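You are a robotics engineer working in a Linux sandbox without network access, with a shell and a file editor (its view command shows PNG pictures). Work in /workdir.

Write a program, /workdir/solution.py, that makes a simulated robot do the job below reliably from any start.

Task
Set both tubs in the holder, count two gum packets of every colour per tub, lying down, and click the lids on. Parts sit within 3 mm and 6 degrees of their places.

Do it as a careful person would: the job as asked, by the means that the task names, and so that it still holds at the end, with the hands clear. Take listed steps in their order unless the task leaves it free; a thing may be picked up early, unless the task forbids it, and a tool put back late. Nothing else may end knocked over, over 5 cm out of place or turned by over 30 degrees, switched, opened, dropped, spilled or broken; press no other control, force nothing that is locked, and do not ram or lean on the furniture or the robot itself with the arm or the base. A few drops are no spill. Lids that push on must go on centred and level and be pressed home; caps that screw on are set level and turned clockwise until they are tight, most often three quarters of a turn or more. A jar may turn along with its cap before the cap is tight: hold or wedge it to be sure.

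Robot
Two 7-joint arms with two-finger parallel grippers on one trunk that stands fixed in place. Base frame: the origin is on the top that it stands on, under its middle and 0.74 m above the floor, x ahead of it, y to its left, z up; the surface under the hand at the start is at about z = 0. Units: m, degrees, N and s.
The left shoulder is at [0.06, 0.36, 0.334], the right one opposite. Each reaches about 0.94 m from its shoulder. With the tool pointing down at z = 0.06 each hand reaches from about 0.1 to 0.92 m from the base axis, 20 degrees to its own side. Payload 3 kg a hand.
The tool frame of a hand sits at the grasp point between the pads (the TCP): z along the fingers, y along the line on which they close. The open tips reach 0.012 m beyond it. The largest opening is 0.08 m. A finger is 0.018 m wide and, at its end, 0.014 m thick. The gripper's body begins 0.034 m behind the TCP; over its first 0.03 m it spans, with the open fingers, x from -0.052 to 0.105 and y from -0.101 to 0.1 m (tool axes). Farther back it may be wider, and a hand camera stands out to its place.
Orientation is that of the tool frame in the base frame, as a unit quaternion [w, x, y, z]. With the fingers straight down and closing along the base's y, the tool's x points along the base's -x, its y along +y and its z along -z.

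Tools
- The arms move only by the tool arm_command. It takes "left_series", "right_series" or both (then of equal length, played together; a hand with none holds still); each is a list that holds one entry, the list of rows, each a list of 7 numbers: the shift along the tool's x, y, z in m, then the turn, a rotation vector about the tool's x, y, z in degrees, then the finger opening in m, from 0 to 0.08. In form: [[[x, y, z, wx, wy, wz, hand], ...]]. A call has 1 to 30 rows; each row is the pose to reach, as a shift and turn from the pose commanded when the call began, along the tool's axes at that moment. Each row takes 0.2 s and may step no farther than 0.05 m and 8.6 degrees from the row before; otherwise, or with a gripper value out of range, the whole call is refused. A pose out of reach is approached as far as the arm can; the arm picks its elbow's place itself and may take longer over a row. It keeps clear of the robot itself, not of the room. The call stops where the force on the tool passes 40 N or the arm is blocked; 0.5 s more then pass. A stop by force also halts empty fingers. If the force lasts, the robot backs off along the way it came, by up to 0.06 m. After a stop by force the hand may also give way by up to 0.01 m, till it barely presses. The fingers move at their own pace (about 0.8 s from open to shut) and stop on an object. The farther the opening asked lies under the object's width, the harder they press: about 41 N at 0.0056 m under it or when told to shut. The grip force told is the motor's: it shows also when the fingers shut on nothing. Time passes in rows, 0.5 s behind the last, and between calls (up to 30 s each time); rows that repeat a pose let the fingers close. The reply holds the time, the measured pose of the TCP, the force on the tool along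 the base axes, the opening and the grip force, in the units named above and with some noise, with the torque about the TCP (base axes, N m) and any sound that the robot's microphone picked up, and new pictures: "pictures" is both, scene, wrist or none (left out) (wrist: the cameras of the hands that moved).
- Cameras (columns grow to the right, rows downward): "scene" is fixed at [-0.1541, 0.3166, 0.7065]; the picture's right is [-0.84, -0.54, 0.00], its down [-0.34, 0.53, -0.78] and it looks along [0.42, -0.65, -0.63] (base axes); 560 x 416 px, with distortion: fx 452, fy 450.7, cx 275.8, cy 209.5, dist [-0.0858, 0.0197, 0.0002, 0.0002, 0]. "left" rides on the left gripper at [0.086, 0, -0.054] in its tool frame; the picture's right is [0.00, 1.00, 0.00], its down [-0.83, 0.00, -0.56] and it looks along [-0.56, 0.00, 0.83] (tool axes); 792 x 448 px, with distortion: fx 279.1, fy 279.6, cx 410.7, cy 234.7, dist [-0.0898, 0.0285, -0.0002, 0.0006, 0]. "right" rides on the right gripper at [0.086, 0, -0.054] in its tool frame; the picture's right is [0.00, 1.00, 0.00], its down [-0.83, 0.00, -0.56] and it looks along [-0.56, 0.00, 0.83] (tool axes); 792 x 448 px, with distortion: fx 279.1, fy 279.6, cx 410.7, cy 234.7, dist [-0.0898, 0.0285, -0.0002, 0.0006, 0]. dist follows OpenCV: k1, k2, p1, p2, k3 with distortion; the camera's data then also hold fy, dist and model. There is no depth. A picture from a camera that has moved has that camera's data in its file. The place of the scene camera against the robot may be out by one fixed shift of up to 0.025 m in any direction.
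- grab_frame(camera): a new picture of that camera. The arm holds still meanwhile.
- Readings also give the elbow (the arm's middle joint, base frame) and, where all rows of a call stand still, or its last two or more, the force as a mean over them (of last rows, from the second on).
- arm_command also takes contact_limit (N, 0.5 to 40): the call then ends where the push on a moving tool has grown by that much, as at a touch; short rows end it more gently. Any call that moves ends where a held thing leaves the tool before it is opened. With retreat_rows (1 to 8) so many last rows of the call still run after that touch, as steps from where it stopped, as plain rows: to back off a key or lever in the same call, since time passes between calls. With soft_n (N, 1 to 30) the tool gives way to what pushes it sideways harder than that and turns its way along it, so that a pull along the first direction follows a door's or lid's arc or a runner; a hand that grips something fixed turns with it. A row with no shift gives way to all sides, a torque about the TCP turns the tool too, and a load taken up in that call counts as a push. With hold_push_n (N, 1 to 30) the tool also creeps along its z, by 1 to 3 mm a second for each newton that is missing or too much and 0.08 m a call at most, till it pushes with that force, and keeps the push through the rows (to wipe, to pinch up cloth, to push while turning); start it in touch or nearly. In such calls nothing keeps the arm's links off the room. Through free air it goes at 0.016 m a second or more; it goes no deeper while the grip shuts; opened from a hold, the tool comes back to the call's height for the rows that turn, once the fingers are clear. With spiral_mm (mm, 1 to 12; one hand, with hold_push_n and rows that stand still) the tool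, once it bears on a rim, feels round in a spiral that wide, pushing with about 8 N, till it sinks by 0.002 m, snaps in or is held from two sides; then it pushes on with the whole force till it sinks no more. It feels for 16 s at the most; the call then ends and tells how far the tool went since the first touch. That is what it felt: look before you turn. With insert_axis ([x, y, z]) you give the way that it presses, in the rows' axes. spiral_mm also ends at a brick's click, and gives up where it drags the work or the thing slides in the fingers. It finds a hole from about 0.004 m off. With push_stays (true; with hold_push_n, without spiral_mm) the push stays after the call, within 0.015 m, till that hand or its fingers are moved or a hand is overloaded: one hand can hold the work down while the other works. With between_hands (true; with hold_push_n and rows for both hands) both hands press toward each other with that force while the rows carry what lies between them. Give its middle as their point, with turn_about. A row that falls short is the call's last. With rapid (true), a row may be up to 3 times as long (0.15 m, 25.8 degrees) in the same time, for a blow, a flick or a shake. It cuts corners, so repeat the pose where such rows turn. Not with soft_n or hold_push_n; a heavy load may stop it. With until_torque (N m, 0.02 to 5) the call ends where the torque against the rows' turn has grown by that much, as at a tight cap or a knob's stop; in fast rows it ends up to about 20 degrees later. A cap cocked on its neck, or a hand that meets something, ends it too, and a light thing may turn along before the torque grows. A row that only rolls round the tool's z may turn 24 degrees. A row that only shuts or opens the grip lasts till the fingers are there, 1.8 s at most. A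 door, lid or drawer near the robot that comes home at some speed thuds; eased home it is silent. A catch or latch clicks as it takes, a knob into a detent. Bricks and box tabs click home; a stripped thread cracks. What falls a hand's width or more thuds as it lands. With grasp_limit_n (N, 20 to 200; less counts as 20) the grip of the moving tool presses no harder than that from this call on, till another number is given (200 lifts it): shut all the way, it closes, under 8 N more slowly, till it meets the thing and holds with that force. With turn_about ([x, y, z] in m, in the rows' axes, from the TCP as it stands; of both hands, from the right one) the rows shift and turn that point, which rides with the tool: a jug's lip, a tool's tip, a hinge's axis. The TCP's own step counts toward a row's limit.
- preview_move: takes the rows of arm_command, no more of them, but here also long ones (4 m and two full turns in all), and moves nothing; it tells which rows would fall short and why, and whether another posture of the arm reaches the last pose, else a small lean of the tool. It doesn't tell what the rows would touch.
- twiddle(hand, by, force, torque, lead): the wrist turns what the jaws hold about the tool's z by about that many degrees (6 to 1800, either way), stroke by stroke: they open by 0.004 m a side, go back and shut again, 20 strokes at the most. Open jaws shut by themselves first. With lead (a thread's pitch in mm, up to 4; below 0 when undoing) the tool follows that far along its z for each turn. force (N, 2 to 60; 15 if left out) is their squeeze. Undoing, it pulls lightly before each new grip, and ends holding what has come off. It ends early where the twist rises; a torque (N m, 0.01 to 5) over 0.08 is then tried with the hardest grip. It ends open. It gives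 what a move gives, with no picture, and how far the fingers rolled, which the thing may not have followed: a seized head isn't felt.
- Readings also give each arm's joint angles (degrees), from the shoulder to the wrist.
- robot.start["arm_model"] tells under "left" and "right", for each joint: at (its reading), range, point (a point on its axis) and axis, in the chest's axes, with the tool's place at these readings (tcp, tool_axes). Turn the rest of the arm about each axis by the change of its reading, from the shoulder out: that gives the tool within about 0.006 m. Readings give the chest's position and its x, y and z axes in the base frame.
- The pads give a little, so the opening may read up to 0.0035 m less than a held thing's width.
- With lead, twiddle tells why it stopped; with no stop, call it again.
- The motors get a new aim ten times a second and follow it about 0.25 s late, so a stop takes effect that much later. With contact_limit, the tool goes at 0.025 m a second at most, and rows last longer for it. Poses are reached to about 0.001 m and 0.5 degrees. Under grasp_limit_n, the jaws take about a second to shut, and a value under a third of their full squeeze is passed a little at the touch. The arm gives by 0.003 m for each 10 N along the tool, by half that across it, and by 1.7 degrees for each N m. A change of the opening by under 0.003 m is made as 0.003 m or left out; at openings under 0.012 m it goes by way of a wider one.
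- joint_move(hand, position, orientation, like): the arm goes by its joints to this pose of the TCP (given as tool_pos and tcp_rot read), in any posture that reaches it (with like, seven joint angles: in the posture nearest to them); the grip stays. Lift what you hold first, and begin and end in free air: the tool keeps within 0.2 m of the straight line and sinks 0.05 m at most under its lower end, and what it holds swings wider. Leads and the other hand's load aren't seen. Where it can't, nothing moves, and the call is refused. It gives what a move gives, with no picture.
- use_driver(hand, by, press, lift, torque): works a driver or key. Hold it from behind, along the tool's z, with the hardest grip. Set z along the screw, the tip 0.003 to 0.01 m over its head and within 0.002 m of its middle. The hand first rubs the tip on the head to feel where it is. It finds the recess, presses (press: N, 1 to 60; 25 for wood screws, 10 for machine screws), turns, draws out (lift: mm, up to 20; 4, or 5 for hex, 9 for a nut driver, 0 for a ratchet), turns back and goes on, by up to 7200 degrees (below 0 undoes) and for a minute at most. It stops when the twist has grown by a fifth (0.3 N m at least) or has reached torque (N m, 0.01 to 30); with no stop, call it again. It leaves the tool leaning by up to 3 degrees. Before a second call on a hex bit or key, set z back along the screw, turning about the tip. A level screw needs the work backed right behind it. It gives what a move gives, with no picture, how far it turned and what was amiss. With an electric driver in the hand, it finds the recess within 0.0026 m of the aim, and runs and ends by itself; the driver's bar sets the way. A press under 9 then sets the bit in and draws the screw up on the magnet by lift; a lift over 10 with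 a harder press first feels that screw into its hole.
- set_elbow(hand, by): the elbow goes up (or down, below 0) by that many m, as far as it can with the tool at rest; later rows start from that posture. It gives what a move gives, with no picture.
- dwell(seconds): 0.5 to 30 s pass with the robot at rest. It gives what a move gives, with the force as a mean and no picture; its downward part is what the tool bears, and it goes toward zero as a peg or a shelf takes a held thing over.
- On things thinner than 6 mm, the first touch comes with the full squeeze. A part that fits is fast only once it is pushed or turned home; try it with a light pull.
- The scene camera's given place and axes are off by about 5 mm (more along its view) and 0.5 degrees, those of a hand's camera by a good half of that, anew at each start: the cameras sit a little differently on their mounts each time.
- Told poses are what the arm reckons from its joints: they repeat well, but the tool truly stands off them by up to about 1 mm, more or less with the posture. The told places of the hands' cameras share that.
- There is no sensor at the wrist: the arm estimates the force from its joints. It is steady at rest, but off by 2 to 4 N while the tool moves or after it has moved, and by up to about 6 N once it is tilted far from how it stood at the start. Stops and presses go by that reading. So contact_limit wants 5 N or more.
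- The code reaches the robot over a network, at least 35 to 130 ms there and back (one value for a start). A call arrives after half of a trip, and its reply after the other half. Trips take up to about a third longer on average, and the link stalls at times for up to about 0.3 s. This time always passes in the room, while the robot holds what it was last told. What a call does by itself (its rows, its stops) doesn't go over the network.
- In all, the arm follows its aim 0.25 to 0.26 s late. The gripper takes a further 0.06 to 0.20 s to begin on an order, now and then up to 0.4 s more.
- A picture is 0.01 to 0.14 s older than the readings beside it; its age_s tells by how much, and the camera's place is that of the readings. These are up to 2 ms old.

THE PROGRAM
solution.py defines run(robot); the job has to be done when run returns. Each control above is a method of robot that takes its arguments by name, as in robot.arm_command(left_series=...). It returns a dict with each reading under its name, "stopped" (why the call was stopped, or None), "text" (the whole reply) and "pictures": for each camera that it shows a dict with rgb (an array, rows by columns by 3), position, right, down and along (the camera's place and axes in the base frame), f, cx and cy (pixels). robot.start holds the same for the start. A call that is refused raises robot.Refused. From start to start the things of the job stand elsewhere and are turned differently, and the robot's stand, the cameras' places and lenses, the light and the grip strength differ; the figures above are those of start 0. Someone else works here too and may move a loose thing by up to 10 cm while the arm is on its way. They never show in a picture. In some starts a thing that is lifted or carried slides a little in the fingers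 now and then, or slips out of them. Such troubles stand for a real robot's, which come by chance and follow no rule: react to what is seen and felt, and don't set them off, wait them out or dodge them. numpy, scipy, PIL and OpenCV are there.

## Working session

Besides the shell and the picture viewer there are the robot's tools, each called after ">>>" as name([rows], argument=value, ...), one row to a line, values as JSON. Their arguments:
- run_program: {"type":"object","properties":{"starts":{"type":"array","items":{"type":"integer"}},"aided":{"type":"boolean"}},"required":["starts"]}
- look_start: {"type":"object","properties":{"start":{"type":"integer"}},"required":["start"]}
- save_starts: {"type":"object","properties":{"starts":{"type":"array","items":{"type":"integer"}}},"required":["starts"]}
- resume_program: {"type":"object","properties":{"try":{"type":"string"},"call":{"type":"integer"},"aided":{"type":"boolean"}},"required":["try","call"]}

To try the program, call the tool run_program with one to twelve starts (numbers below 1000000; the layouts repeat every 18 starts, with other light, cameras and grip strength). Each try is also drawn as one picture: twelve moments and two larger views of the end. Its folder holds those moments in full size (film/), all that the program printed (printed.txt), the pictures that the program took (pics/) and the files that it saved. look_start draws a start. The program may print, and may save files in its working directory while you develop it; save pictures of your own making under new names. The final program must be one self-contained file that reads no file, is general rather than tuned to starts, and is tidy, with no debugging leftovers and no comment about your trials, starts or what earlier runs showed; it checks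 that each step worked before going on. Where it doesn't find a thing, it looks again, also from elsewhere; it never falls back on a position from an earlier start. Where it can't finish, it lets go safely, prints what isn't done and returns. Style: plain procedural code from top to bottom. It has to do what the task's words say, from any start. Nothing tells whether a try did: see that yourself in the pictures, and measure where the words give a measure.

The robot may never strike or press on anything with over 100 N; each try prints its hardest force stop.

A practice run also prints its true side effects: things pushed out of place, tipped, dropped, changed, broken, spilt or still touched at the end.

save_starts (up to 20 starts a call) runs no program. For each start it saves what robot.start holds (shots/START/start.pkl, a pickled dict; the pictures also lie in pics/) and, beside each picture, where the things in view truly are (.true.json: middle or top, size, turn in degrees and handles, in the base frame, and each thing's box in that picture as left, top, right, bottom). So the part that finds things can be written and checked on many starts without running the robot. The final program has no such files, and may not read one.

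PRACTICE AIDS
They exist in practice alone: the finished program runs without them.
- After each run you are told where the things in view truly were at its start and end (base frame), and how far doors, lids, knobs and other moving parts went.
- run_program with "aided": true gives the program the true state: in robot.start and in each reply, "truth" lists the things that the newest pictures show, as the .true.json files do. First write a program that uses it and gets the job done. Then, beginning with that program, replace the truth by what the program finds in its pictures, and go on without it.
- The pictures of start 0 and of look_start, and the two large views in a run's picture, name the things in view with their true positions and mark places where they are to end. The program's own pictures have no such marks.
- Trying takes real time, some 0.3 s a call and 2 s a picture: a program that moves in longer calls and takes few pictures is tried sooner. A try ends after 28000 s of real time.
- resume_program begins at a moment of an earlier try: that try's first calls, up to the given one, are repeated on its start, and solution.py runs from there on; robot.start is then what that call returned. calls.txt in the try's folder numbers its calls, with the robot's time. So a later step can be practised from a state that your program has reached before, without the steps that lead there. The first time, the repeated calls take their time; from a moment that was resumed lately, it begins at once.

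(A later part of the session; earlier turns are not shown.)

```bash
cd /workdir; cat dev/job.py
```

```text
# ---------------------------------------------------------------- moving

class Setback(Exception):
    """A step did not work as planned."""


def note(reply):
    for hand, arm in ARMS.items():
        w, *vector = reply[hand + "_tcp_rot"]
        arm["tool"] = moved(*reply[hand + "_tool_pos"])
        arm["tool"][:3, :3] = Rotation.from_quat([*vector, w]).as_matrix()
        arm.update(joints=np.array(reply[hand + "_joint angles"], float), opening=reply[hand + "_opening"], force=reply[hand + "_ft_force"])
        arm.setdefault("aim", arm["tool"])
    LINK["reply"] = reply


def check_load(hand):
    arm = ARMS[hand]
    if arm["load"] and not 0.6 * arm["load"]["width"] < arm["opening"] + 0.001 < arm["load"]["width"] + 0.005:
        thing, arm["load"] = arm["load"]["thing"], None
        thing.update(pose=None, near=arm["tool"])
        raise Setback(f"the {thing['kind']} is not in the {hand} hand")


def glide(hand, *stops, opening=None, step=0.03, rest=0, **options):
    """Moves the tool in straight lines through the stops; tells whether it got to the last."""
    arm = ARMS[hand]
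    arm["order"] = arm["order"] if opening is None else opening
    poses = []
    for start, end in zip((arm["aim"],) + stops, stops or (arm["aim"],)):
        change = difference(start, end)
        poses += between(start, end, int(max(norm(change[:3]) / 1000 / step, norm(change[3:]) / 6)) + 1)
    poses += poses[-1:] * rest
    for first in range(0, len(poses), 30):
        batch = poses[first:first + 30]
        rows = [[*(difference(arm["aim"], pose) / (1000, 1000, 1000, 1, 1, 1)).tolist(), arm["order"]] for pose in batch]
        note(LINK["robot"].arm_command(**{hand + "_series": [rows]}, **options))
        short = LINK["reply"]["stopped"] or "out of reach" in LINK["reply"]["text"] or "hold_push_n" in options
        arm["aim"] = arm["tool"] if short else batch[-1]
        check_load(hand)
        if short:
            return False
    return True


def go(hand, *stops, **options):
    if not glide(hand, *stops, **options):
        raise Setback(f"the {hand} hand was held up")


def travel(hand, joints):
    """Brings the arm to this posture, with the other one out of the way."""
    if abs(ARMS[hand]["joints"] - joints).max() < 4:
        return
    if joints is not PARKED:
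        travel(OTHER[hand], PARKED)
    route = plan_route(hand, joints)
    if route is None:
        raise Setback(f"the {hand} arm has no clear way")
    for via in route:
        tool = link_frames(hand, via)[-1][0]
        *vector, w = Rotation.from_matrix(tool[:3, :3]).as_quat().tolist()
        try:
            note(LINK["robot"].joint_move(hand=hand, position=tool[:3, 3].tolist(), orientation=[w, *vector], like=via.tolist()))
        except LINK["robot"].Refused as refusal:
            raise Setback(f"the {hand} arm refuses the way") from refusal
        ARMS[hand]["aim"] = ARMS[hand]["tool"] if LINK["reply"]["stopped"] else tool
        check_load(hand)
        if LINK["reply"]["stopped"]:
            raise Setback(f"the {hand} arm was held up")


def rise(hand, height=HOVER):
    """Lifts the hand straight up; near an arm's foot it also backs away from it."""
    tool = ARMS[hand]["aim"]
    if tool[2, 3] < height - 0.005:
        ways = [[ready, moved(z=height - hover[2, 3]) @ hover] for _, (hover, ready, _) in approaches(tool)]
        ways = [way[1:] if height - tool[2, 3] < READY else way for way in ways]
        glide(hand, *max(ways, key=lambda way: min(tool_room(way[-1:], ARMS[hand]["opening"], MAST_BOXES)[0], 0.01)))


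def let_go(hand, opening):
    ARMS[hand]["load"] = None
    glide(hand, opening=opening, rest=1)


# ---------------------------------------------------------------- looking

def snap(hand, opening=None):
    glide(hand, opening=opening, rest=1, pictures="wrist")
    arm = ARMS[hand]
    arm["aim"] = arm["tool"]
    return make_view(hand, LINK["reply"]["pictures"][hand], arm["tool"], arm["opening"])


def bare(view):
    """The view without the robot."""
    return without(without_hand(view), [corners(box) for box in MAST_BOXES + FOOT_BOXES])


def look(hand, opening=None):
    return bare(snap(hand, opening))


def survey(x, pitch):
    """Pictures of the whole table from high up."""
    views = []
    for hand, y in (("left", 0.68), ("left", 0.42), ("left", 0.14), ("right", -0.12), ("right", -0.4), ("right", -0.68)):
        joints, cost = best_posture(hand, [down(0.44, 0, pitch, x=x, y=y)], obstacles())
        if np.isfinite(cost):
            travel(hand, joints)
            views.append(snap(hand, 0.08))
    for hand in HANDS:
        if hand not in MOUNT:
            calibrate(hand, views)
    return [bare(view) for view in views]


def around(pose, reach=0.15):
    return pose[0, 3] - reach, pose[0, 3] + reach, pose[1, 3] - reach, pose[1, 3] + reach


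def is_other(thing, pose):
    """Whether a thing that shows at this pose is another one of the kind, which is known already."""
    gap = 0.015 if thing["kind"] in ROW else 0.04
    return any(other["kind"] == thing["kind"] and apart(other["pose"], pose) < gap for other in all_but(thing))


def refit(thing, views, search_too=True):
    """Brings the thing's pose up to date from these views; tells whether they show it."""
    model = MODELS[thing["kind"]]
    pose, support = fit_outline(views, thing["pose"], model["outlines"], IN_SLOT if thing.get("on") else ON_TABLE, (10, 5, 2))
    if support < model["close"] and search_too:
        for found in find(views, thing["kind"], around(thing["pose"])):
            other, better = fit_outline(views, found["pose"], model["outlines"], reaches=(4, 2))
            if better > support and not is_other(thing, other):
                pose, support = turned_like(other, thing["pose"]), better
    if support >= model["close"]:
        place(thing, pose)
    return support >= model["close"]


def close_views(spot, count=3):
    """Views of a spot from near by, from one side after another."""
    for hand, joints in plan_looks(spot)[:count]:
        try:
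            travel(hand, joints)
        except Setback:
            continue
        yield look(hand, 0.08)


def read_rack(rack):
    """Finds the rack's exact pose and the colours of the packets in it."""
    views = []
    for view in close_views(rack["pose"]):
        if refit(rack, [view]):
            views.append(view)
            colours = [colour_at(views, rack["pose"] @ slot) for slot in SLOTS]
            if all(colours):
                break
    if views:
        THINGS.extend({"kind": colour, "pose": rack["pose"] @ slot, "on": rack} for colour, slot in zip(colours, SLOTS) if colour)
        rack["home"] = rack["pose"]
    return bool(views)


def wall_at(x):
    return moved(x + 0.3, 0, 0.5), np.array([0.3, 2, 1])


def find_everything():
    views = []
    for x, pitch in ((0.36, 22), (0.3, 35), (0.42, 10)):
        views += survey(x, pitch)
        THINGS.clear()
        masked, spare = views, {}
        for kind, count in (("card", 2), ("rack", 2), ("holder", 1), ("lid", 2), ("tub", 2)):
            found = find(masked, kind)
            THINGS.extend(found[:count])
            spare[kind] = found[count:]
            masked = [without(view, [solid(thing) for thing in found[:count]], 1) for view in masked]
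        wall = max([solid(card)[:, 0].max() for card in things_of("card")], default=WORK_AREA[1])
        FIXED[:] = clutter(masked) + [wall_at(wall)]
        for thing in things_of("tub"):
            while not any(refit(thing, [view]) for view in close_views(thing["pose"], 2)):
                if not spare["tub"]:
                    THINGS[:] = all_but(thing)
                    break
                thing.update(spare["tub"].pop(0))
        if len(things_of("rack", "holder", "lid", "tub")) == 7 and all(read_rack(rack) for rack in things_of("rack")):
            holder, = things_of("holder")
            holder["pose"] = turned_like(holder["pose"], frame("z", 90))
            if any(refit(holder, [view]) for view in close_views(holder["pose"])):
                return
    raise Setback("not all the parts are to be seen")


def find_again(thing):
    """Looks for a thing that is not where it was: round that place first, then all over the table."""
    near = thing["near"]
    thing.update(pose=None, on=None, failed=[])
    for views in itertools.chain(([view] for view in close_views(near)), (survey(*way) for way in ((0.36, 22), (0.3, 35)))):
        for found in find(views, thing["kind"], around(near, 0.2) if len(views) == 1 else WORK_AREA):
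            if not is_other(thing, found["pose"]):
                thing["pose"] = found["pose"]
                return
    THINGS[:] = [other for other in THINGS if other is not thing]
    raise Setback(f"a {thing['kind']} is lost")


# ---------------------------------------------------------------- taking and moving things

def sight(thing, views):
    """Checks the thing's pose from the hand that is to take it."""
    before = thing["pose"]
    if thing.get("on"):
        refit(thing["on"], views)
    if not refit(thing, views):
        thing.update(pose=None, near=before)
        raise Setback(f"a {thing['kind']} is not where it was")
    change = difference(before, thing["pose"])
    if norm(change[:3]) > 12 or norm(change[3:]) > 12:
        thing["failed"] = []
        raise Setback(f"a {thing['kind']} has been moved")


def come_down(way):
    """Brings the fingers to just above the planned grip, and gives that grip's pose as the camera has it."""
    thing, hand, grip = way["thing"], way["hand"], way["grip"]
    thing.setdefault("failed", []).append(way["name"])
    travel(hand, way["joints"])
    sight(thing, [look(hand, grip["opening"])])
    go(hand, moved(z=READY) @ thing["pose"] @ grip["tool"])
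    sight(thing, [look(hand)])
    tool = thing["pose"] @ grip["tool"]
    if tool_room([tool], grip["opening"], obstacles(thing))[0] < 0:
        raise Setback(f"there is no room at the {thing['kind']}")
    return tool


def take(way):
    thing, hand, grip = way["thing"], way["hand"], way["grip"]
    tool = come_down(way)
    go(hand, moved(z=0.022) @ tool, tool, step=0.006, rest=1, contact_limit=8)
    glide(hand, opening=0, grasp_limit_n=25)
    if abs(ARMS[hand]["opening"] + 0.0005 - grip["width"]) > 0.003:
        glide(hand, opening=grip["opening"])
        raise Setback(f"the grip on the {thing['kind']} missed")
    ARMS[hand]["load"] = {"thing": thing, "hold": grip["hold"], "width": grip["width"]}
    thing.update(pose=None, on=None, failed=[])
    go(hand, moved(z=0.012) @ tool, step=0.006)
    rise(hand, max(HOVER, tool[2, 3] + 0.05))


def bring_over(hand, goal):
    """Carries the load to above the goal; gives the pose of the tool that puts it there."""
    load = ARMS[hand]["load"]
    way = plan_put(hand, load["thing"], load["hold"], goal)
    if not np.isfinite(way["cost"]):
        raise Setback(f"the {load['thing']['kind']} can't be brought to its place")
    travel(hand, way["joints"])
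    view = look(hand)
    measure_hold(load, view)
    return goal["pose"] @ frame("z", way["turn"]) @ inv(load["hold"])


def measure_hold(load, view):
    pass


def set_down(hand, pose, opening):
    """Puts the load on the bare table."""
    thing = ARMS[hand]["load"]["thing"]
    tool = bring_over(hand, {"pose": pose, "touches": [], "opening": opening, "hover": HOVER})
    go(hand, moved(z=0.012) @ tool)
    glide(hand, tool, step=0.003, rest=1, contact_limit=6)
    let_go(hand, opening)
    thing["pose"] = pose
    rise(hand)


def shift(way):
    """Moves a thing to another place on the table."""
    thing, hand, grip = way["thing"], way["hand"], way["grip"]
    if thing["kind"] not in SLID:
        take(way)
        return set_down(hand, way["to"], grip["opening"])
    tool = come_down(way)
    go(hand, moved(z=0.006) @ tool)
    if glide(hand, moved(z=-0.008) @ tool, step=0.002, contact_limit=6):
        raise Setback(f"the fingers did not meet the {thing['kind']}")
    end = way["to"] @ grip["tool"]
    glide(hand, moved(z=ARMS[hand]["aim"][2, 3] - end[2, 3]) @ end, step=0.008, hold_push_n=9)
    place(thing, ARMS[hand]["tool"] @ inv(tool) @ thing["pose"])
    place(thing, frame("z", np.degrees(np.arctan2(*thing["pose"][1::-1, 0])), (*thing["pose"][:2, 3], 0)))
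    rise(hand)
    refit(thing, [look(hand)])
    thing["failed"] = []


def fetch(kind, goals):
    """Takes a thing of this kind for one of the goals, first moving it if it is hard to get at."""
    for _ in range(4):
        for thing in THINGS:
            if thing["pose"] is None:
                find_again(thing)
        things = [thing for thing in things_of(kind) if "goal" not in thing]
        way = plan_delivery(things, goals, EASY)
        easing = None if way else next(filter(None, (plan_easing(thing, goals) for thing in things)), None)
        if not easing:
            break
        shift(easing)
    way = way or plan_delivery(things, goals, HARD)
    if not way:
        raise Setback(f"no {kind} can be reached")
    take(way)
    return way["hand"], way["thing"], way["goal"]


def recover():
    """After a setback: the hands come clear, and what they hold goes back on the table."""
    for hand, arm in ARMS.items():
        try:
            rise(hand, HOVER + 0.01)
            if arm["load"]:
                thing, hold = arm["load"]["thing"], arm["load"]["hold"]
                thing["pose"] = arm["tool"] @ hold
                spots, thing["pose"] = free_places({**thing, "kind": "tub"}), None
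                opening = min(arm["load"]["width"] + 0.02, 0.08)
                for spot in spots:
                    if plan_put(hand, thing, hold, {"pose": spot, "touches": [], "opening": opening, "hover": HOVER})["cost"] < 6:
                        set_down(hand, spot, opening)
                        break
        except Setback as setback:
            print("Setback:", setback)


def keep_trying(step, *details):
    for _ in range(6):
        try:
            step(*details)
            return True
        except Setback as setback:
            print("Setback:", setback)
            recover()
    return False


# ---------------------------------------------------------------- the steps of the job

def seat_tub():
    holder, = things_of("holder")
    filled = [tub["goal"]["pocket"] for tub in things_of("tub") if "goal" in tub]
    goals = [{"pose": holder["pose"] @ POCKETS[k], "pocket": k, "touches": [holder], "opening": 0.08, "hover": 0.15} for k in (0, 1) if k not in filled]
    hand, tub, goal = fetch("tub", goals)
    tool = bring_over(hand, goal)
    go(hand, moved(z=0.022) @ tool, rest=2)
    glide(hand, moved(z=-0.006) @ tool, step=0.003, contact_limit=7)
    if ARMS[hand]["tool"][2, 3] > tool[2, 3] + 0.006:
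        glide(hand, rest=2, hold_push_n=9, spiral_mm=5, insert_axis=(-tool[2, :3]).tolist())
    if ARMS[hand]["tool"][2, 3] > tool[2, 3] + 0.006:
        raise Setback("the tub does not go into its pocket")
    let_go(hand, 0.08)
    tub.update(pose=goal["pose"], goal=goal, packets=[])
    rise(hand, 0.16)
    look(hand)


def add_packet(tub, colour, strokes):
    """Lowers a packet into the tub, and with it pushes those that are there along to make the row."""
    goal = {"pose": tub["pose"] @ frame("z", 90, (0, 0, PACKET_LIFT)), "touches": things_of("holder", "tub"), "opening": 0.012, "hover": 0.125}
    hand, packet, goal = fetch(colour, [goal])
    tool = bring_over(hand, goal)
    stops = [moved(*tub["pose"][:3, 0] * stroke / 1000) @ tool for stroke in strokes]
    go(hand, moved(z=0.068) @ stops[0], rest=1)
    go(hand, moved(z=0.02) @ stops[0], step=0.012, contact_limit=10)
    go(hand, *stops, step=0.004, contact_limit=12)
    side = np.clip(strokes[-1], -6, 6)
    go(hand, moved(*tub["pose"][:3, 0] * side / 1000 + (0, 0, 0.006)) @ tool, step=0.004, rest=1)
    let_go(hand, 0.012)
    THINGS[:] = [thing for thing in THINGS if thing is not packet]
    tub["packets"].append(colour)
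    rise(hand, 0.125)
    look(hand, 0.028)


def close_tub():
    tubs = [tub for tub in things_of("tub") if len(tub["packets"]) == len(ROW) and not tub.get("closed")]
    goals = [{"pose": tub["pose"] @ LID_ON_TUB, "tub": tub, "touches": things_of("holder", "tub"), "opening": 0.08, "hover": 0.135} for tub in tubs]
    hand, lid, goal = fetch("lid", goals)
    tool = bring_over(hand, goal)
    go(hand, moved(z=0.018) @ tool, rest=2)
    glide(hand, moved(z=-0.002) @ tool, step=0.002, contact_limit=6)
    let_go(hand, 0.08)
    lid["pose"] = moved(z=0.004) @ goal["pose"]
    go(hand, moved(z=0.05) @ tool)
    look(hand)
    tips = moved(*(goal["pose"] - tool)[:2, 3], 0.0275 + goal["pose"][2, 3] - tool[2, 3]) @ tool
    go(hand, moved(z=0.016) @ tips, opening=0, rest=5)
    glide(hand, moved(z=-0.004) @ tips, step=0.002, contact_limit=5)
    unloaded = ARMS[hand]["force"][2]
    for _ in range(8):
        if "snap" in LINK["reply"]["text"] or ARMS[hand]["force"][2] > 25:
            break
        glide(hand, moved(z=-0.0015) @ ARMS[hand]["aim"], rest=2)
    clicked = "snap" in LINK["reply"]["text"]
    rise(hand, 0.15)
    look(hand, 0.08)
    if not clicked:
        raise Setback("the lid did not click")
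    lid.update(pose=goal["pose"], goal=goal)
    goal["tub"]["closed"] = True


def tidy_rack(rack):
    """Slides a rack back that had to be moved far."""
    change = difference(rack["home"], rack["pose"])
    if norm(change[:3]) > 40 or norm(change[3:]) > 24:
        ways = (plan_shift(rack, pose) for pose in between(rack["pose"], rack["home"], 4)[:0:-1])
        way = next(filter(None, ways), None)
        if not way:
            raise Setback("a rack can't be slid back")
        shift(way)
        tidy_rack(rack)


def do_job():
    """Gives what could not be done."""
    for hand, arm in ARMS.items():
        x, _, z = arm["aim"][:3, 3]
        raised = moved(z=max(0.42 - z, 0)) @ arm["aim"]
        glide(hand, raised, moved(x=min(0.48 - x, 0)) @ raised)
    FIXED[:] = [wall_at(0.6), (moved(0.6, 0, 0.14), np.array([0.35, 2, 0.14]))]
    if not keep_trying(find_everything):
        return ["the parts were not all found; nothing is packed"]
    if not (keep_trying(seat_tub) and keep_trying(seat_tub)):
        return ["a tub is not in the holder; nothing is packed"]
    undone = []
    for tub in things_of("tub"):
        undone += [f"a {ROW[k]} packet is missing from a tub" for k, strokes in FILLING if not keep_trying(add_packet, tub, ROW[k], strokes)]
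    undone += ["a lid is not on" for tub in things_of("tub") if len(tub["packets"]) < len(ROW) or not keep_trying(close_tub)]
    return undone + ["a rack is out of place" for rack in things_of("rack") if not keep_trying(tidy_rack, rack)]


def run(robot):
    LINK["robot"] = robot
    note(robot.start)
    undone = do_job()
    for hand in HANDS:
        let_go(hand, 0.08)
        keep_trying(travel, hand, PARKED)
    print("Not done: " + "; ".join(undone) if undone else "Both tubs are filled and closed.")
```

```bash
cd /workdir; cat dev/debug.py dev/lg dev/ld.py dev/t4.py dev/t9.py; ls runs
```

```text
# ================================================================ development only
import pickle, time, sys, os, traceback
_LOG = open("log.txt", "w"); _REC = open("rec.pkl", "wb"); _VIEWS = open("views.pkl", "wb")
_D = {"calls": 0, "pics": 0, "truth": None, "t0": time.time(), "setbacks": []}
np.set_printoptions(precision=4, suppress=True, linewidth=200)
def log(*a): print(*a, file=_LOG, flush=True)
def _p(T):
    if T is None: return "None"
    return "(%.4f %.4f %.4f y%.1f)" % (*T[:3, 3], np.degrees(np.arctan2(T[1, 0], T[0, 0])) % 180)
def _true(kind, T):
    key = "packet" if kind in ROW else {"rack": "tray"}.get(kind, kind)
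    c = [t for t in _D["truth"] or [] if key in t["name"].split()[-1]]
    if not c or T is None: return ""
    mid = apply(T, (0, 0, MODELS[kind]["size"][2] / 2))
    t = min(c, key=lambda t: norm(mid - t["centre"]))
    return "err[%.1f %.1f %.1f mm %.1f deg tilt %s]" % (*((mid - t["centre"]) * 1000), (np.degrees(np.arctan2(T[1, 0], T[0, 0])) - t["yaw"] + 90) % 180 - 90, t.get("tilt"))
class _Proxy:
    def __init__(s, r): s.r = r; s.Refused = r.Refused; s.start = r.start; s.keep("start", {}, r.start)
    def keep(s, name, kw, r):
        r = dict(r); pics = r.get("pictures") or {}
        r["pictures"] = {k: {**p, "rgb": cv2.imencode(".png", p["rgb"])[1]} for k, p in pics.items()}
        pickle.dump((name, kw, r), _REC); _REC.flush()
        if pics and r.get("truth"): _D["truth"] = r["truth"]
    def __getattr__(s, name):
        def call(**kw):
            f = sys._getframe(1); who = []
            while f and len(who) < 2:
                if f.f_code.co_name not in ("glide", "go", "call", "wrapped", "look", "<genexpr>", "<listcomp>"): who.append(f.f_code.co_name)
                f = f.f_back
            _D["calls"] += 1
            try: r = getattr(s.r, name)(**kw)
            except s.Refused as e:
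                log(_D["calls"], name, "REFUSED", e, kw if name == "joint_move" else ""); pickle.dump((name, kw, str(e)), _REC); raise
            s.keep(name, kw, r)
            h = kw.get("hand") or ("left" if "left_series" in kw else "right")
            extra = {k[:40]: str(v)[:90] for k, v in r.items() if k not in ("text", "t", "pictures", "truth", "stopped", "chest position", "chest axes") and not k.startswith(("left_", "right_", "stopped", "left joints allow", "right joints allow"))}
            off = "" if name != "joint_move" else "like-off %.0f" % abs(np.array(kw["like"]) - r[h + "_joint angles"]).max()
            log(_D["calls"], "t%.0f" % r["t"], "<".join(who), name[:5], h[0], r[h + "_tool_pos"], "F", r[h + "_ft_force"], "op", r[h + "_opening"],
                np.round(r[h + "_joint angles"]).astype(int).tolist(), off, ("STOP " + r["stopped"][:110]) if r["stopped"] else "", extra or "")
            return r
        return call
def _wrap(name, after=None, before=None):
    f = globals()[name]
    def wrapped(*a, **k):
        t = time.process_time(); b = before and before(*a, **k); r = f(*a, **k)
        if after: after(r, time.process_time() - t, b, *a, **k)
        return r
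    globals()[name] = wrapped
def _snap(v, dt, b, hand, *a):
    _D["pics"] += 1; v["id"] = _D["calls"]
    load = ARMS[hand]["load"]; f = sys._getframe(2); who = []
    while f and len(who) < 5: who.append(f.f_code.co_name); f = f.f_back
    pickle.dump({"id": v["id"], "hand": hand, "tool": v["tool"], "opening": v["opening"], "who": who, "mount": dict(MOUNT), "table": dict(TABLE_TONE), "fixed": list(FIXED),
                 "things": [{"kind": t["kind"], "pose": t["pose"], "on": bool(t.get("on")), "packets": list(t.get("packets", []))} for t in THINGS],
                 "load": load and {"kind": load["thing"]["kind"], "hold": load["hold"]}}, _VIEWS); _VIEWS.flush()
    if "add_packet" in who[:3] and _D["truth"]:
        for tub in things_of("tub"):
            I = inv(tub["pose"]); P = [(apply(I, t["centre"]) * 1000, t) for t in _D["truth"] if "packet" in t["name"]]
            log("     in tub", sorted((round(p[0]), round(p[1]), round(p[2]), round((t["yaw"] - np.degrees(np.arctan2(I[0, 1], I[0, 0]))) % 180 - 90), t.get("tilt")) for p, t in P if abs(p[0]) < 40 and abs(p[1]) < 30 and p[2] < 70))
    if load and _D["truth"]: log("     hold", _true(load["thing"]["kind"], v["tool"] @ load["hold"]))
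_wrap("snap", _snap)
_wrap("fit_outline", lambda r, *a, **k: _D.__setitem__("sup", _D.get("sup", []) + [round(r[1], 2)]))
def _refit(r, dt, b, thing, views, *a, **k):
    log("     refit", thing["kind"], r, _D["sup"], _p(thing["pose"]), "moved %.1f" % (1000 * apart(b, thing["pose"])), _true(thing["kind"], thing["pose"]), "%.1fs" % dt)
_wrap("refit", _refit, lambda thing, *a, **k: (_D.__setitem__("sup", []), thing["pose"])[1])
def _way(w): return w and (w["thing"]["kind"], _p(w["thing"]["pose"]), w["name"], round(w["cost"], 1), _p(w.get("to")))
_wrap("come_down", None, lambda w: log("== come_down", _way(w)))
_wrap("plan_easing", lambda r, dt, *a: log("== easing", _way(r), "%.0fs" % dt))
_wrap("plan_route", lambda r, dt, *a: (dt > 1.5 or r is None) and log("     route", r and len(r), "%.1fs" % dt, ARMS[a[1]]["joints"], a[2]))
_wrap("find_everything", lambda *a: [log("  ", t["kind"], _p(t["pose"]), round(t.get("sure", 0), 2)) for t in THINGS])
for _n in ("seat_tub", "add_packet", "close_tub", "find_again", "recover"):
    _wrap(_n, None, lambda *a, n=_n: log("=====", n, *[x for x in a if not isinstance(x, dict)]))
_print = print
def print(*a, **k):
    if k: return _print(*a, **k)
    _print("!!!!!", *a, file=_LOG, flush=True)
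    if a[0] == "Setback:":
        _D["setbacks"].append("%d %s" % (_D["calls"], a[1]))
        if len(_D["setbacks"]) > MAX_SETBACKS: raise KeyboardInterrupt
    else: _print(*a)
MAX_SETBACKS = 6
_run = run
def run(robot):
    try: _run(_Proxy(robot))
    except BaseException:
        log(traceback.format_exc()); _print(traceback.format_exc()[-300:])
    _print("calls", _D["calls"], "pics", _D["pics"], "real %.0fs cpu %.0fs" % (time.time() - _D["t0"], time.process_time()), "setbacks", len(_D["setbacks"]), _D["setbacks"][:4])
#!/bin/bash
# lg run from to : log lines between call numbers
awk -v a=$2 -v b=$3 '/^[0-9]+ /{n=$1} n>=a && n<=b' /workdir/runs/$1/log.txt | sed -E "s/np.float64//g; s/stopped in row ([0-9]+) \((left|right) hand\): /r\1 /; s/ arm_c / /; s/the force on the tool changed by as much as was asked.{0,40}/touch /" | cut -c1-${4:-210}
import sys,warnings,time,os; sys.path.insert(0,'/workdir/dev')
from u import load,proj,ray,ortho,survey,truth,shots,show,mont,pickle,glob,json
for f in ('head','geo','kin1','see','plan','job'):
    if os.path.exists(f'/workdir/dev/{f}.py'): exec(compile(open(f'/workdir/dev/{f}.py').read(),f'/workdir/dev/{f}.py','exec'))
np.set_printoptions(precision=3,suppress=True,linewidth=170)
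def sviews(i):
    out=[]
    for h,p,pos,q,j in pickle.load(open(glob.glob(f'/workdir/runs/00[45]_start{i}/log.pkl')[0],'rb')):
        T=moved(*pos); T[:3,:3]=Rotation.from_quat([*q[1:],q[0]]).as_matrix(); v=make_view(h,p,T,0.08); v['rgb']=p['rgb']; out.append(v)
    for h in HANDS: calibrate(h,out)
    return [without_hand(v) for v in out]
def xyy(T): return '(%.4f %.4f %5.1f)'%(T[0,3],T[1,3],np.degrees(np.arctan2(T[1,0],T[0,0]))%180)
def pic(v):
    im=v['rgb'][:,:,::-1].copy(); im[np.isnan(v['tone'][...,0])]//=2; return im
def draw(im,v,T,shape,col=(0,255,0),s=1):
    P=apply(T,shape); h=cv2.convexHull(bearings(v,P).astype(np.float32),returnPoints=False)[:,0]
    Q=np.concatenate([np.linspace(P[i],P[j],10) for i,j in zip(h,np.roll(h,-1))])
    cv2.polylines(im,[(((pixels(v,Q)+.5)*s-.5)*8).astype(np.int32)],True,col,1,cv2.LINE_AA,3)
def stream(f):
    with open(f,'rb') as h:
        while True:
            try: yield pickle.load(h)
            except EOFError: return
class Run:
    def __init__(s,name):
        s.dir=glob.glob(f'/workdir/runs/{name}')[0]; s.rec=list(stream(s.dir+'/rec.pkl')); s.meta={m['id']:m for m in stream(s.dir+'/views.pkl')}
        last=s.meta[max(s.meta)]; s.mount,s.table=last['mount'],last['table']
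    def view(s,i,mask=True):
        m=s.meta[i]; r=s.rec[i][2]; p=dict(r['pictures'][m['hand']]); p['rgb']=cv2.imdecode(p['rgb'],1)
        MOUNT.update(s.mount); TABLE_TONE.update(s.table)
        v=make_view(m['hand'],p,m['tool'],m['opening']); v=bare(v) if mask else v
        v.update(rgb=p['rgb'],truth=r.get('truth'),meta=m,id=i); return v
    def ids(s,*who): return [i for i,m in s.meta.items() if all(w in m['who'] for w in who)]
    def show(s,ids,out='v/a.png',cols=3,scale=0.7,crop=None,things=False):
        ims=[]
        for i in ids:
            v=s.view(i); im=v['rgb'][:,:,::-1].copy()
            if crop: x0,y0,x1,y1=crop
            else: x0,y0,x1,y1=0,0,792,448
            im=cv2.resize(im,None,fx=scale,fy=scale,interpolation=cv2.INTER_CUBIC if scale>1 else cv2.INTER_AREA)
            if things:
                L=v['meta']['load']
                for t in v['meta']['things']+([{'kind':L['kind'],'pose':v['tool']@L['hold']}] if L else []):
                    if t['pose'] is not None and apart(t['pose'],v['tool'])<0.25: draw(im,v,t['pose'],MODELS[t['kind']]['outlines'][0][0],s=scale)
            im=im[int(y0*scale):int(y1*scale),int(x0*scale):int(x1*scale)].copy()
            cv2.putText(im,str(i),(5,15),0,0.5,(0,255,255),1); ims.append(im)
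        mont(ims,out,cols)
def tpose(t):
    if 'packet' in t['name']: return frame('z',t['yaw'],(*t['centre'][:2],t['centre'][2]-0.0105))
    return frame('z',t['yaw'],(*t['centre'][:2],t['centre'][2]-0.033))
def zoom(v,centre,half,s,shapes=(),label=''):
    c=pixels(v,centre).astype(int); im=cv2.resize(v['rgb'][:,:,::-1],None,fx=s,fy=s,interpolation=cv2.INTER_CUBIC)
    for T,shape,col in shapes: draw(im,v,T,shape,col,s)
    im=cv2.copyMakeBorder(im,*[half*s]*4,cv2.BORDER_CONSTANT); c=c.clip(0,(791,447))
    im=im[c[1]*s:(c[1]+2*half)*s,c[0]*s:(c[0]+2*half)*s].copy(); cv2.putText(im,f"{v['id']} {label}",(5,15),0,0.5,(0,255,255),1); return im
__name__='x'
exec(open('/workdir/dev/t9.py').read())
def sw(w): return w and '%s %.1f %s %s'%(w['hand'][0],w['cost'],w['name'][1],w['name'][2])
def do(things,goals):
    for k in range(3):
        t0=time.time(); w=plan_delivery(things,goals,EASY)
        if w: 
            if w['cost']>8: print('    ok',w['thing']['kind'],xyy(w['thing']['pose']),sw(w),'%.1fs'%(time.time()-t0))
            return w
        e=None
        for t in things:
            e=e or plan_easing(t,goals)
        if not e:
            w=plan_delivery(things,goals,HARD); print('    HARD',things[0]['kind'],xyy(things[0]['pose']),sw(w),'%.1fs'%(time.time()-t0)); return w or {'thing':things[0],'goal':goals[0]}
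        print('    ease',e['thing']['kind'],xyy(e['thing']['pose']),'->',xyy(e['to']),'%.0f mm'%(1000*apart(e['to'],e['thing']['pose'])),sw(e),'%.1fs'%(time.time()-t0),flush=True)
        place(e['thing'],e['to'])
for i in map(int,sys.argv[1:]):
    H=setup(i); K=things_of; print(i,flush=True); T0=time.time()
    for n,t in enumerate(K('green')): t['on']=K('rack')[n//8]
    goals=[{'pose':H['pose']@p,'touches':[H],'opening':0.08,'hover':0.15} for p in POCKETS]; tubs=K('tub')
    while goals:
        w=do(tubs,goals); w['thing']['pose']=w['goal']['pose']; goals=[g for g in goals if g is not w['goal']]; tubs=[t for t in tubs if t is not w['thing']]
    for n in range(16):
        goal={'pose':H['pose']@POCKETS[n%2]@frame('z',90,(0,0,.013)),'touches':[H,*K('tub')],'opening':0.012,'hover':0.125}
        w=do(K('green')[-1:],[goal]); THINGS[:]=all_but(w['thing'])
    goals=[{'pose':H['pose']@p@LID_ON_TUB,'touches':[H,*K('tub')],'opening':0.08,'hover':0.135} for p in POCKETS]; lids=K('lid')
    while goals:
        w=do(lids,goals); w['thing']['pose']=w['goal']['pose']; goals=[g for g in goals if g is not w['goal']]; lids=[t for t in lids if t is not w['thing']]
    print('    %.0fs'%(time.time()-T0))
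exec(open('/workdir/dev/ld.py').read())
def setup(i):
    things,cl=pickle.load(open(f'v/w{i}.pkl','rb')); THINGS[:]=things
    wall=max(solid(t)[:,0].max() for t in things if t['kind']=='card')
    FIXED[:]=cl+[(moved(wall+0.1,0,0.5),np.array([0.1,2,1]))]
    for h in HANDS: ARMS[h]={'joints':PARKED+20,'opening':0.08,'load':None}
    H=things_of('holder')[0]; H['pose']=turned_like(H['pose'],frame('z',90))
    for r in things_of('rack'): THINGS.extend({'kind':'green','pose':r['pose']@s} for s in SLOTS)
    return H
def why(hand,joints,boxes):
    middles, radii = arm_balls(hand, joints), ARM_BALLS[:, 4]
    links, outer = slice(UPPER_ARM.stop, -4), slice(UPPER_ARM.stop, None)
    own = ball_gaps(middles[:, FOREARM], radii[FOREARM], middles[:, UPPER_ARM], radii[UPPER_ARM])
    other = ball_gaps(middles[:, outer], radii[outer], arm_balls(OTHER[hand], PARKED), radii)
    room = np.minimum(box_gaps(middles[:, links], radii[links], boxes), (middles[..., 2] - radii)[:, links].min(1))
    return np.c_[own,other,room]*1000
if __name__=='__main__':
  for i in (0,6,7,8,13,16):
    H=setup(i); boxes=obstacles(H,*things_of('tub'))
    for p in POCKETS:
        print(i,xyy(H['pose']@p))
        for nm,g,d in(('tub',plain_grips('tub')[0],np.eye(4)),('pk',plain_grips('green')[0],frame('z',90,(0,0,.013)))):
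            for turn in (0,180):
                tool=H['pose']@p@d@frame('z',turn)@inv(g['hold'])
                s=''
                for T in (tool,moved(z=.11-tool[2,3])@tool,moved(z=.15-tool[2,3])@tool):
                    Q=postures('right',T)
                    if not len(Q): s+=' | none'; continue
                    c=strain(Q)+squeeze(arm_room('right',Q,boxes)); k=np.argmin(c) if np.isfinite(c).any() else np.argmin(strain(Q))
                    s+=' | %.1f %s %s'%(c[k],Q[k].round().astype(int),why('right',Q[k],boxes)[0].round().astype(int))
                print('  ',nm,turn,'room %.0f'%(1000*tool_room([tool,moved(z=.09)@tool],0.08 if nm=='tub' else .012,boxes).min()),s)
002_start5
003_start5
004_start0
004_start1
004_start2
004_start3
004_start4
004_start5
004_start6
004_start7
004_start8
005_start10
005_start11
005_start12
005_start13
005_start14
005_start15
005_start16
005_start17
005_start9
006_start5
007_start5
008_start23
008_start41
008_start5
008_start59
008_start77
008_start95
009_start23
009_start41
009_start5
010_start23
010_start41
010_start5
011_start11
011_start2
011_start5
012_start11
012_start19
012_start2
012_start22
012_start26
012_start5
013_start11
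013_start26
```

View /workdir/start0/pics/000_scene.png

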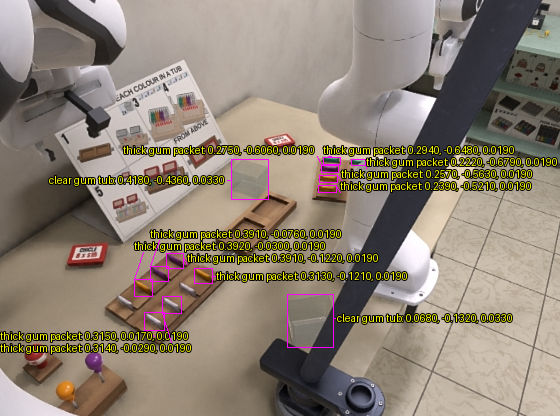

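```bash
cd /workdir; ls runs/012_start5; dev/lg 012_start5 14 80 230
```

```text
calls.txt
film
film.png
log.txt
pics
printed.txt
rec.pkl
solution.py
views.pkl
14 t27 snap<survey r [0.3603, -0.1203, 0.4398] F [-1.0, 0.9, -1.8] op 0.08 [25, -20, 6, 122, 13, 97, 30]   
15 t28 travel<survey joint r [0.3597, -0.3998, 0.4402] F [0.7, 0.1, -1.7] op 0.08 [-6, -32, 0, 131, -2, 102, -6] like-off 0  
16 t29 snap<survey r [0.3598, -0.3998, 0.4402] F [0.6, 0.1, -1.7] op 0.08 [-6, -32, 0, 131, -2, 102, -6]   
17 t31 travel<survey joint r [0.3598, -0.6801, 0.4402] F [-1.3, 0.1, -0.6] op 0.08 [-38, -12, -2, 114, -14, 95, -39] like-off 2  
18 t32 snap<survey r [0.3598, -0.6801, 0.4402] F [-1.2, 0.1, -0.6] op 0.08 [-38, -12, -2, 114, -14, 95, -39]   
19 t40 travel<close_views joint r [0.4516, -0.2705, 0.2] F [-0.4, -0.2, -1.2] op 0.08 [9, -12, 4, 154, 1, 38, 12] like-off 1  
20 t41 snap<close_views r [0.4516, -0.2705, 0.2001] F [-0.6, 0.2, -1.0] op 0.08 [9, -12, 4, 154, 2, 38, 12]   
     refit tub True [0.64] (0.4751 -0.2707 0.0000 y95.4) moved 3.7 err[2.1 0.3 0.0 mm -0.6 deg tilt 0] 0.0s
21 t45 travel<close_views joint r [0.3794, 0.0177, 0.1997] F [-1.0, -0.6, -1.2] op 0.08 [33, 2, 16, 137, -1, 40, -130] like-off 9  
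22 t46 snap<close_views r [0.3798, 0.0178, 0.1998] F [-0.9, -0.8, -0.8] op 0.08 [33, 2, 16, 137, -1, 40, -130]   
     refit tub True [0.66] (0.3613 0.0240 0.0000 y173.0) moved 6.6 err[-0.7 2.0 0.0 mm 0.0 deg tilt 0] 0.0s
23 t48 travel<close_views joint r [0.4225, -0.2902, 0.2] F [-0.7, 0.9, -1.3] op 0.08 [8, -18, 3, 160, 2, 38, -171] like-off 2  
24 t49 snap<close_views r [0.4226, -0.2903, 0.1998] F [-0.6, 1.6, -1.1] op 0.08 [8, -18, 3, 160, 2, 38, -170]   
     refit rack True [0.91] (0.2356 -0.2876 0.0000 y80.3) moved 4.0  0.0s
25 t52 travel<close_views joint r [0.3103, 0.2268, 0.1998] F [0.9, 0.3, -1.0] op 0.08 [51, 25, 17, 106, -9, 51, -107] like-off 2  
26 t52 snap<close_views r [0.3108, 0.2265, 0.1997] F [1.3, -0.2, -1.8] op 0.08 [51, 25, 17, 106, -9, 51, -107]   
     refit rack True [0.76] (0.2931 0.2276 0.0000 y90.8) moved 3.0  0.0s
27 t55 travel<close_views joint r [0.2888, -0.0304, 0.1998] F [1.8, -0.7, -0.9] op 0.08 [40, -13, 16, 154, 6, 38, -129] like-off 0  
28 t56 snap<close_views r [0.2889, -0.0301, 0.1998] F [1.8, -0.6, -1.0] op 0.08 [40, -13, 16, 154, 6, 38, -129]   
     refit holder True [0.89] (0.2704 -0.0273 0.0000 y89.8) moved 2.9  0.0s
   card (0.5182 0.0376 0.0000 y177.5) 0.72
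   card (0.5568 0.8085 0.0000 y0.2) 0.63
   rack (0.2356 -0.2876 0.0000 y80.3) 0.81
   rack (0.2931 0.2276 0.0000 y90.8) 0.72
   holder (0.2704 -0.0273 0.0000 y89.8) 0.75
   lid (0.3968 -0.4109 0.0000 y27.3) 0.85
   lid (0.1415 0.0536 0.0000 y93.7) 0.82
   tub (0.4751 -0.2707 0.0000 y95.4) 0.57
   tub (0.3613 0.0240 0.0000 y173.0) 0.48
   green (0.2623 -0.3622 0.0085 y170.3) 0
   green (0.1855 -0.3490 0.0085 y170.3) 0
   purple (0.2701 -0.3169 0.0085 y170.3) 0
   purple (0.1932 -0.3037 0.0085 y170.3) 0
   orange (0.2779 -0.2715 0.0085 y170.3) 0
   green (0.2010 -0.2583 0.0085 y170.3) 0
   orange (0.2857 -0.2262 0.0085 y170.3) 0
   green (0.2088 -0.2130 0.0085 y170.3) 0
   white (0.2531 0.2960 0.0085 y0.8) 0
   white (0.3311 0.2972 0.0085 y0.8) 0
   white (0.2538 0.2500 0.0085 y0.8) 0
   orange (0.3317 0.2512 0.0085 y0.8) 0
   white (0.2544 0.2040 0.0085 y0.8) 0
   purple (0.3324 0.2052 0.0085 y0.8) 0
   orange (0.2551 0.1580 0.0085 y0.8) 0
   purple (0.3331 0.1592 0.0085 y0.8) 0
===== seat_tub
== come_down ('tub', '(0.3613 0.0240 0.0000 y173.0)', ('right', (0.08, 180, 0, 0, 0, 0.0), 0), (0.3), 'None')
29 t58 travel<come_down joint r [0.3616, 0.0241, 0.1395] F [-1.4, -0.9, -1.9] op 0.08 [37, 10, 15, 140, -5, 32, -118] like-off 3  
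30 t59 snap<come_down r [0.3613, 0.0241, 0.1397] F [-1.4, -0.8, -1.9] op 0.08 [37, 9, 15, 140, -5, 31, -118]   
     refit tub False [0.1, 0.22, 0.03, 0.11, 0.05, 0.04, 0.16, 0.22] (0.3613 0.0240 0.0000 y173.0) moved 0.0 err[-3.7 79.0 0.0 mm -1.0 deg tilt 0] 0.2s
!!!!! Setback: a tub is not where it was
===== recover
31 t60 rise<recover r [0.3614, 0.024, 0.1503] F [0.4, 0.0, -1.0] op 0.08 [36, 8, 15, 140, -4, 33, -118]   
===== seat_tub
===== find_again
32 t61 travel<close_views joint r [0.3815, 0.0238, 0.2005] F [0.7, 0.2, -1.6] op 0.08 [34, 3, 16, 136, -2, 41, -129] like-off 1  
33 t62 snap<close_views r [0.3815, 0.0238, 0.2002] F [0.8, 0.2, -1.6] op 0.08 [34, 3, 16, 136, -2, 41, -129]   
== come_down ('tub', '(0.4751 -0.2707 0.0000 y95.4)', ('right', (0.08, 180, 0, 0, 0, 0.0), 0), (0.5), 'None')
34 t66 travel<come_down joint r [0.4749, -0.2709, 0.2997] F [0.0, 1.5, -1.7] op 0.08 [-18, -22, 29, 144, 13, 56, -93] like-off 0  
35 t67 travel<come_down joint r [0.4749, -0.2703, 0.1397] F [-0.7, 0.4, -0.6] op 0.08 [-21, 1, 33, 152, -1, 28, -82] like-off 8  
36 t68 snap<come_down r [0.4752, -0.2704, 0.1402] F [0.0, -0.6, -0.9] op 0.08 [-21, 1, 33, 152, 0, 28, -83]   
     refit tub True [0.56] (0.4735 -0.2682 0.0000 y95.5) moved 3.0 err[0.5 2.8 0.0 mm -0.5 deg tilt 0] 0.0s
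37 t69 come_down<take r [0.4734, -0.2683, 0.0852] F [-1.1, 0.4, -0.6] op 0.08 [-23, 12, 32, 151, -19, 20, -69]   
38 t70 snap<come_down r [0.473, -0.2686, 0.0853] F [-0.6, 0.7, -0.8] op 0.08 [-23, 12, 32, 151, -19, 20, -69]   
     refit tub True [0.72] (0.4735 -0.2685 0.0000 y95.7) moved 0.3 err[0.5 2.5 0.0 mm -0.3 deg tilt 0] 0.0s
39 t72 take<fetch r [0.4734, -0.2692, 0.0525] F [0.4, 0.2, 0.0] op 0.08 [-18, 18, 24, 149, -29, 16, -62]   
40 t74 take<fetch r [0.4735, -0.2684, 0.0524] F [-0.2, 0.3, -1.9] op 0.0577 [-17, 18, 24, 149, -29, 16, -62]   
41 t75 take<fetch r [0.4734, -0.2685, 0.0643] F [0.5, -1.8, -3.0] op 0.0577 [-19, 16, 26, 150, -26, 17, -64]   
42 t76 rise<take r [0.4737, -0.2686, 0.1408] F [-0.4, 0.7, -1.5] op 0.0577 [-26, 0, 39, 152, -1, 28, -82]   
43 t78 travel<bring_over joint r [0.3247, -0.1005, 0.2455] F [-0.3, -0.5, -3.3] op 0.0577 [29, -25, 16, 157, 9, 47, -55] like-off 0  
44 t80 travel<bring_over joint r [0.2708, 0.0251, 0.1498] F [-0.1, -0.2, -2.1] op 0.0577 [56, 1, 5, 149, 0, 30, -29] like-off 6  
45 t81 snap<bring_over r [0.271, 0.0248, 0.1499] F [-0.2, 0.0, -2.3] op 0.0577 [56, 1, 5, 149, 0, 30, -29]   
     hold err[-0.1 1.8 -0.1 mm -0.2 deg tilt 0]
46 t83 seat_tub<keep_trying r [0.2704, 0.0249, 0.0821] F [-1.6, 1.5, -1.2] op 0.0577 [59, 12, 2, 149, -1, 19, -28]   
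47 t85 seat_tub<keep_trying r [0.271, 0.0253, 0.0607] F [0.3, -2.2, 0.2] op 0.0577 [59, 16, 2, 148, -2, 16, -27]  STOP r10 touch 
48 t86 let_go<seat_tub r [0.2706, 0.0243, 0.0606] F [1.3, -1.4, -1.5] op 0.0797 [59, 16, 2, 148, -2, 16, -27]   
49 t88 rise<seat_tub r [0.2704, 0.0243, 0.1592] F [-1.4, 0.9, -1.8] op 0.0797 [58, -1, 3, 149, 0, 31, -28]   
50 t89 snap<seat_tub r [0.2705, 0.0245, 0.1592] F [-1.5, 0.9, -1.7] op 0.0797 [58, 0, 3, 149, 0, 31, -28]   
===== seat_tub
== come_down ('tub', '(0.1941 -0.1208 0.0000 y91.1)', ('left', (0.08, 0, 0, 0, 0, 0.0), 0), (1.5), 'None')
51 t92 travel<travel joint r [0.5058, -0.4346, 0.24] F [-1.2, 0.6, -1.1] op 0.0797 [-9, -9, -1, 144, 0, 45, -44] like-off 2  
52 t95 travel<travel joint r [0.137, -0.7994, 0.3262] F [1.5, 1.3, -0.8] op 0.0797 [-79, -17, -1, 138, 0, 59, -60] like-off 1  
53 t98 travel<come_down joint l [0.5043, 0.4784, 0.3337] F [1.2, -1.7, 0.8] op 0.08 [-16, -15, 0, 135, 0, 60, -35] like-off 0  
54 t101 travel<come_down joint l [0.4891, 0.1231, 0.2361] F [1.2, -1.3, 0.0] op 0.08 [18, -2, 12, 136, -3, 46, -23] like-off 4  
55 t103 travel<come_down joint l [0.1943, -0.1206, 0.1398] F [0.3, -0.6, 2.0] op 0.08 [58, 11, 16, 138, -6, 32, -10] like-off 0  
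56 t104 snap<come_down l [0.1943, -0.1206, 0.1398] F [0.3, -0.6, 2.0] op 0.08 [58, 11, 16, 138, -6, 32, -10]   
     refit tub False [0.12, 0.3, 0.16, 0.08, 0.12, 0.25, 0.12, 0.31] (0.1941 -0.1208 0.0000 y91.1) moved 0.0 err[-76.9 -142.8 -8.0 mm 1.1 deg tilt 0] 0.2s
!!!!! Setback: a tub is not where it was
===== recover
57 t105 rise<recover l [0.1946, -0.1204, 0.1504] F [1.7, -1.7, 1.1] op 0.08 [58, 10, 16, 138, -5, 33, -11]   
===== seat_tub
===== find_again
58 t108 travel<close_views joint l [0.1744, -0.1207, 0.1999] F [2.8, -1.6, -0.3] op 0.08 [56, 2, 20, 138, -1, 40, 77] like-off 8  
59 t110 snap<close_views l [0.1744, -0.1208, 0.1999] F [2.8, -1.6, -0.3] op 0.08 [56, 2, 20, 138, -1, 40, 78]   
== come_down ('tub', '(0.3692 -0.0546 0.0000 y176.2)', ('left', (0.08, 180, 0, 0, 0, 0.0), 0), (0.3), 'None')
60 t116 travel<come_down joint l [0.3691, -0.0539, 0.1402] F [-0.7, -2.5, 1.7] op 0.08 [41, 13, 12, 134, -5, 33, -127] like-off 1  
61 t117 snap<come_down l [0.369, -0.0541, 0.1403] F [-0.7, -2.4, 1.7] op 0.08 [41, 13, 12, 134, -5, 33, -127]   
     refit tub True [0.67] (0.3654 -0.0574 0.0000 y173.8) moved 4.7 err[0.4 -2.4 0.0 mm -0.2 deg tilt 0] 0.0s
62 t118 come_down<take l [0.3659, -0.0577, 0.0855] F [1.5, -0.5, 2.0] op 0.08 [44, 21, 9, 133, -7, 26, -128]   
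63 t119 snap<come_down l [0.3657, -0.0575, 0.0856] F [2.0, -0.4, 1.8] op 0.08 [44, 21, 9, 134, -7, 26, -128]   
     refit tub True [0.72] (0.3651 -0.0576 0.0000 y173.9) moved 0.4 err[0.1 -2.6 0.0 mm -0.1 deg tilt 0] 0.0s
64 t121 take<fetch l [0.3647, -0.058, 0.0518] F [0.6, -1.0, 1.5] op 0.08 [45, 26, 8, 133, -9, 22, -126]   
65 t122 take<fetch l [0.3647, -0.0579, 0.0518] F [0.7, -1.1, 1.6] op 0.0577 [45, 26, 8, 133, -9, 22, -126]   
66 t123 take<fetch l [0.3652, -0.0576, 0.0642] F [0.2, -0.8, 0.0] op 0.0575 [45, 24, 8, 133, -8, 24, -126]   
67 t125 rise<take l [0.3645, -0.058, 0.1402] F [1.7, -0.5, -0.3] op 0.0575 [42, 13, 12, 134, -5, 33, -129]   
68 t128 travel<bring_over joint l [0.2699, -0.0792, 0.1504] F [2.1, -1.8, -0.7] op 0.0575 [57, 8, 8, 140, -2, 32, -25] like-off 3  
69 t129 snap<bring_over l [0.2702, -0.0794, 0.1503] F [2.1, -2.0, -0.7] op 0.0575 [57, 8, 8, 140, -2, 32, -25]   
     hold err[0.2 -0.4 12.3 mm 0.5 deg tilt 0]
70 t130 seat_tub<keep_trying l [0.2701, -0.0796, 0.0831] F [-1.7, -2.3, 5.2] op 0.0575 [54, 18, 9, 140, -7, 23, -21]   
71 t132 seat_tub<keep_trying l [0.2703, -0.0801, 0.0808] F [0.9, -1.3, 1.7] op 0.0575 [54, 18, 9, 139, -7, 23, -20]  STOP r4 touch 
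72 t149 seat_tub<keep_trying l [0.2694, -0.0829, 0.0768] F [1.8, 4.3, 7.1] op 0.0575 [55, 19, 9, 138, -9, 25, -18]   {'the left tool went since the first touch': '[-0.0008, -0.0031, -0.0037]'}
!!!!! Setback: the tub does not go into its pocket
===== recover
73 t150 rise<recover l [0.268, -0.0827, 0.147] F [0.8, -1.5, -0.9] op 0.0575 [53, 9, 12, 138, -4, 34, -21]   
74 t152 travel<bring_over joint l [0.3394, -0.0826, 0.1968] F [0.5, 0.0, 0.8] op 0.0575 [48, 8, 10, 131, -3, 43, -29] like-off 3  
75 t153 travel<bring_over joint l [0.4002, 0.0006, 0.1403] F [1.2, -1.0, 0.6] op 0.0575 [34, 10, 12, 138, -4, 32, -40] like-off 0  
76 t154 snap<bring_over l [0.4002, 0.0002, 0.1403] F [1.4, -1.0, 0.8] op 0.0575 [34, 10, 12, 138, -4, 32, -40]   
     hold err[0.2 -4.8 10.3 mm 0.2 deg tilt 9]
77 t155 set_down<recover l [0.4006, -0.0001, 0.0663] F [-0.6, 1.1, 9.8] op 0.0575 [36, 21, 10, 137, -9, 22, -37]   
78 t156 set_down<recover l [0.4009, -0.0002, 0.0664] F [-0.9, -1.6, 3.9] op 0.0575 [35, 21, 10, 137, -9, 22, -37]  STOP r2 touch 
79 t157 let_go<set_down l [0.4, -0.0004, 0.0665] F [-0.4, -1.4, 0.8] op 0.0785 [35, 21, 10, 137, -9, 22, -37]   
80 t159 rise<set_down l [0.3988, 0.0002, 0.1399] F [0.9, -2.3, -0.3] op 0.0785 [33, 10, 13, 139, -4, 32, -41]   
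===== seat_tub
== come_down ('tub', '(0.4000 0.0000 0.0000 y90.0)', ('left', (0.08, 180, 0, 0, 0, 0.0), 0), (3.8), 'None')
```

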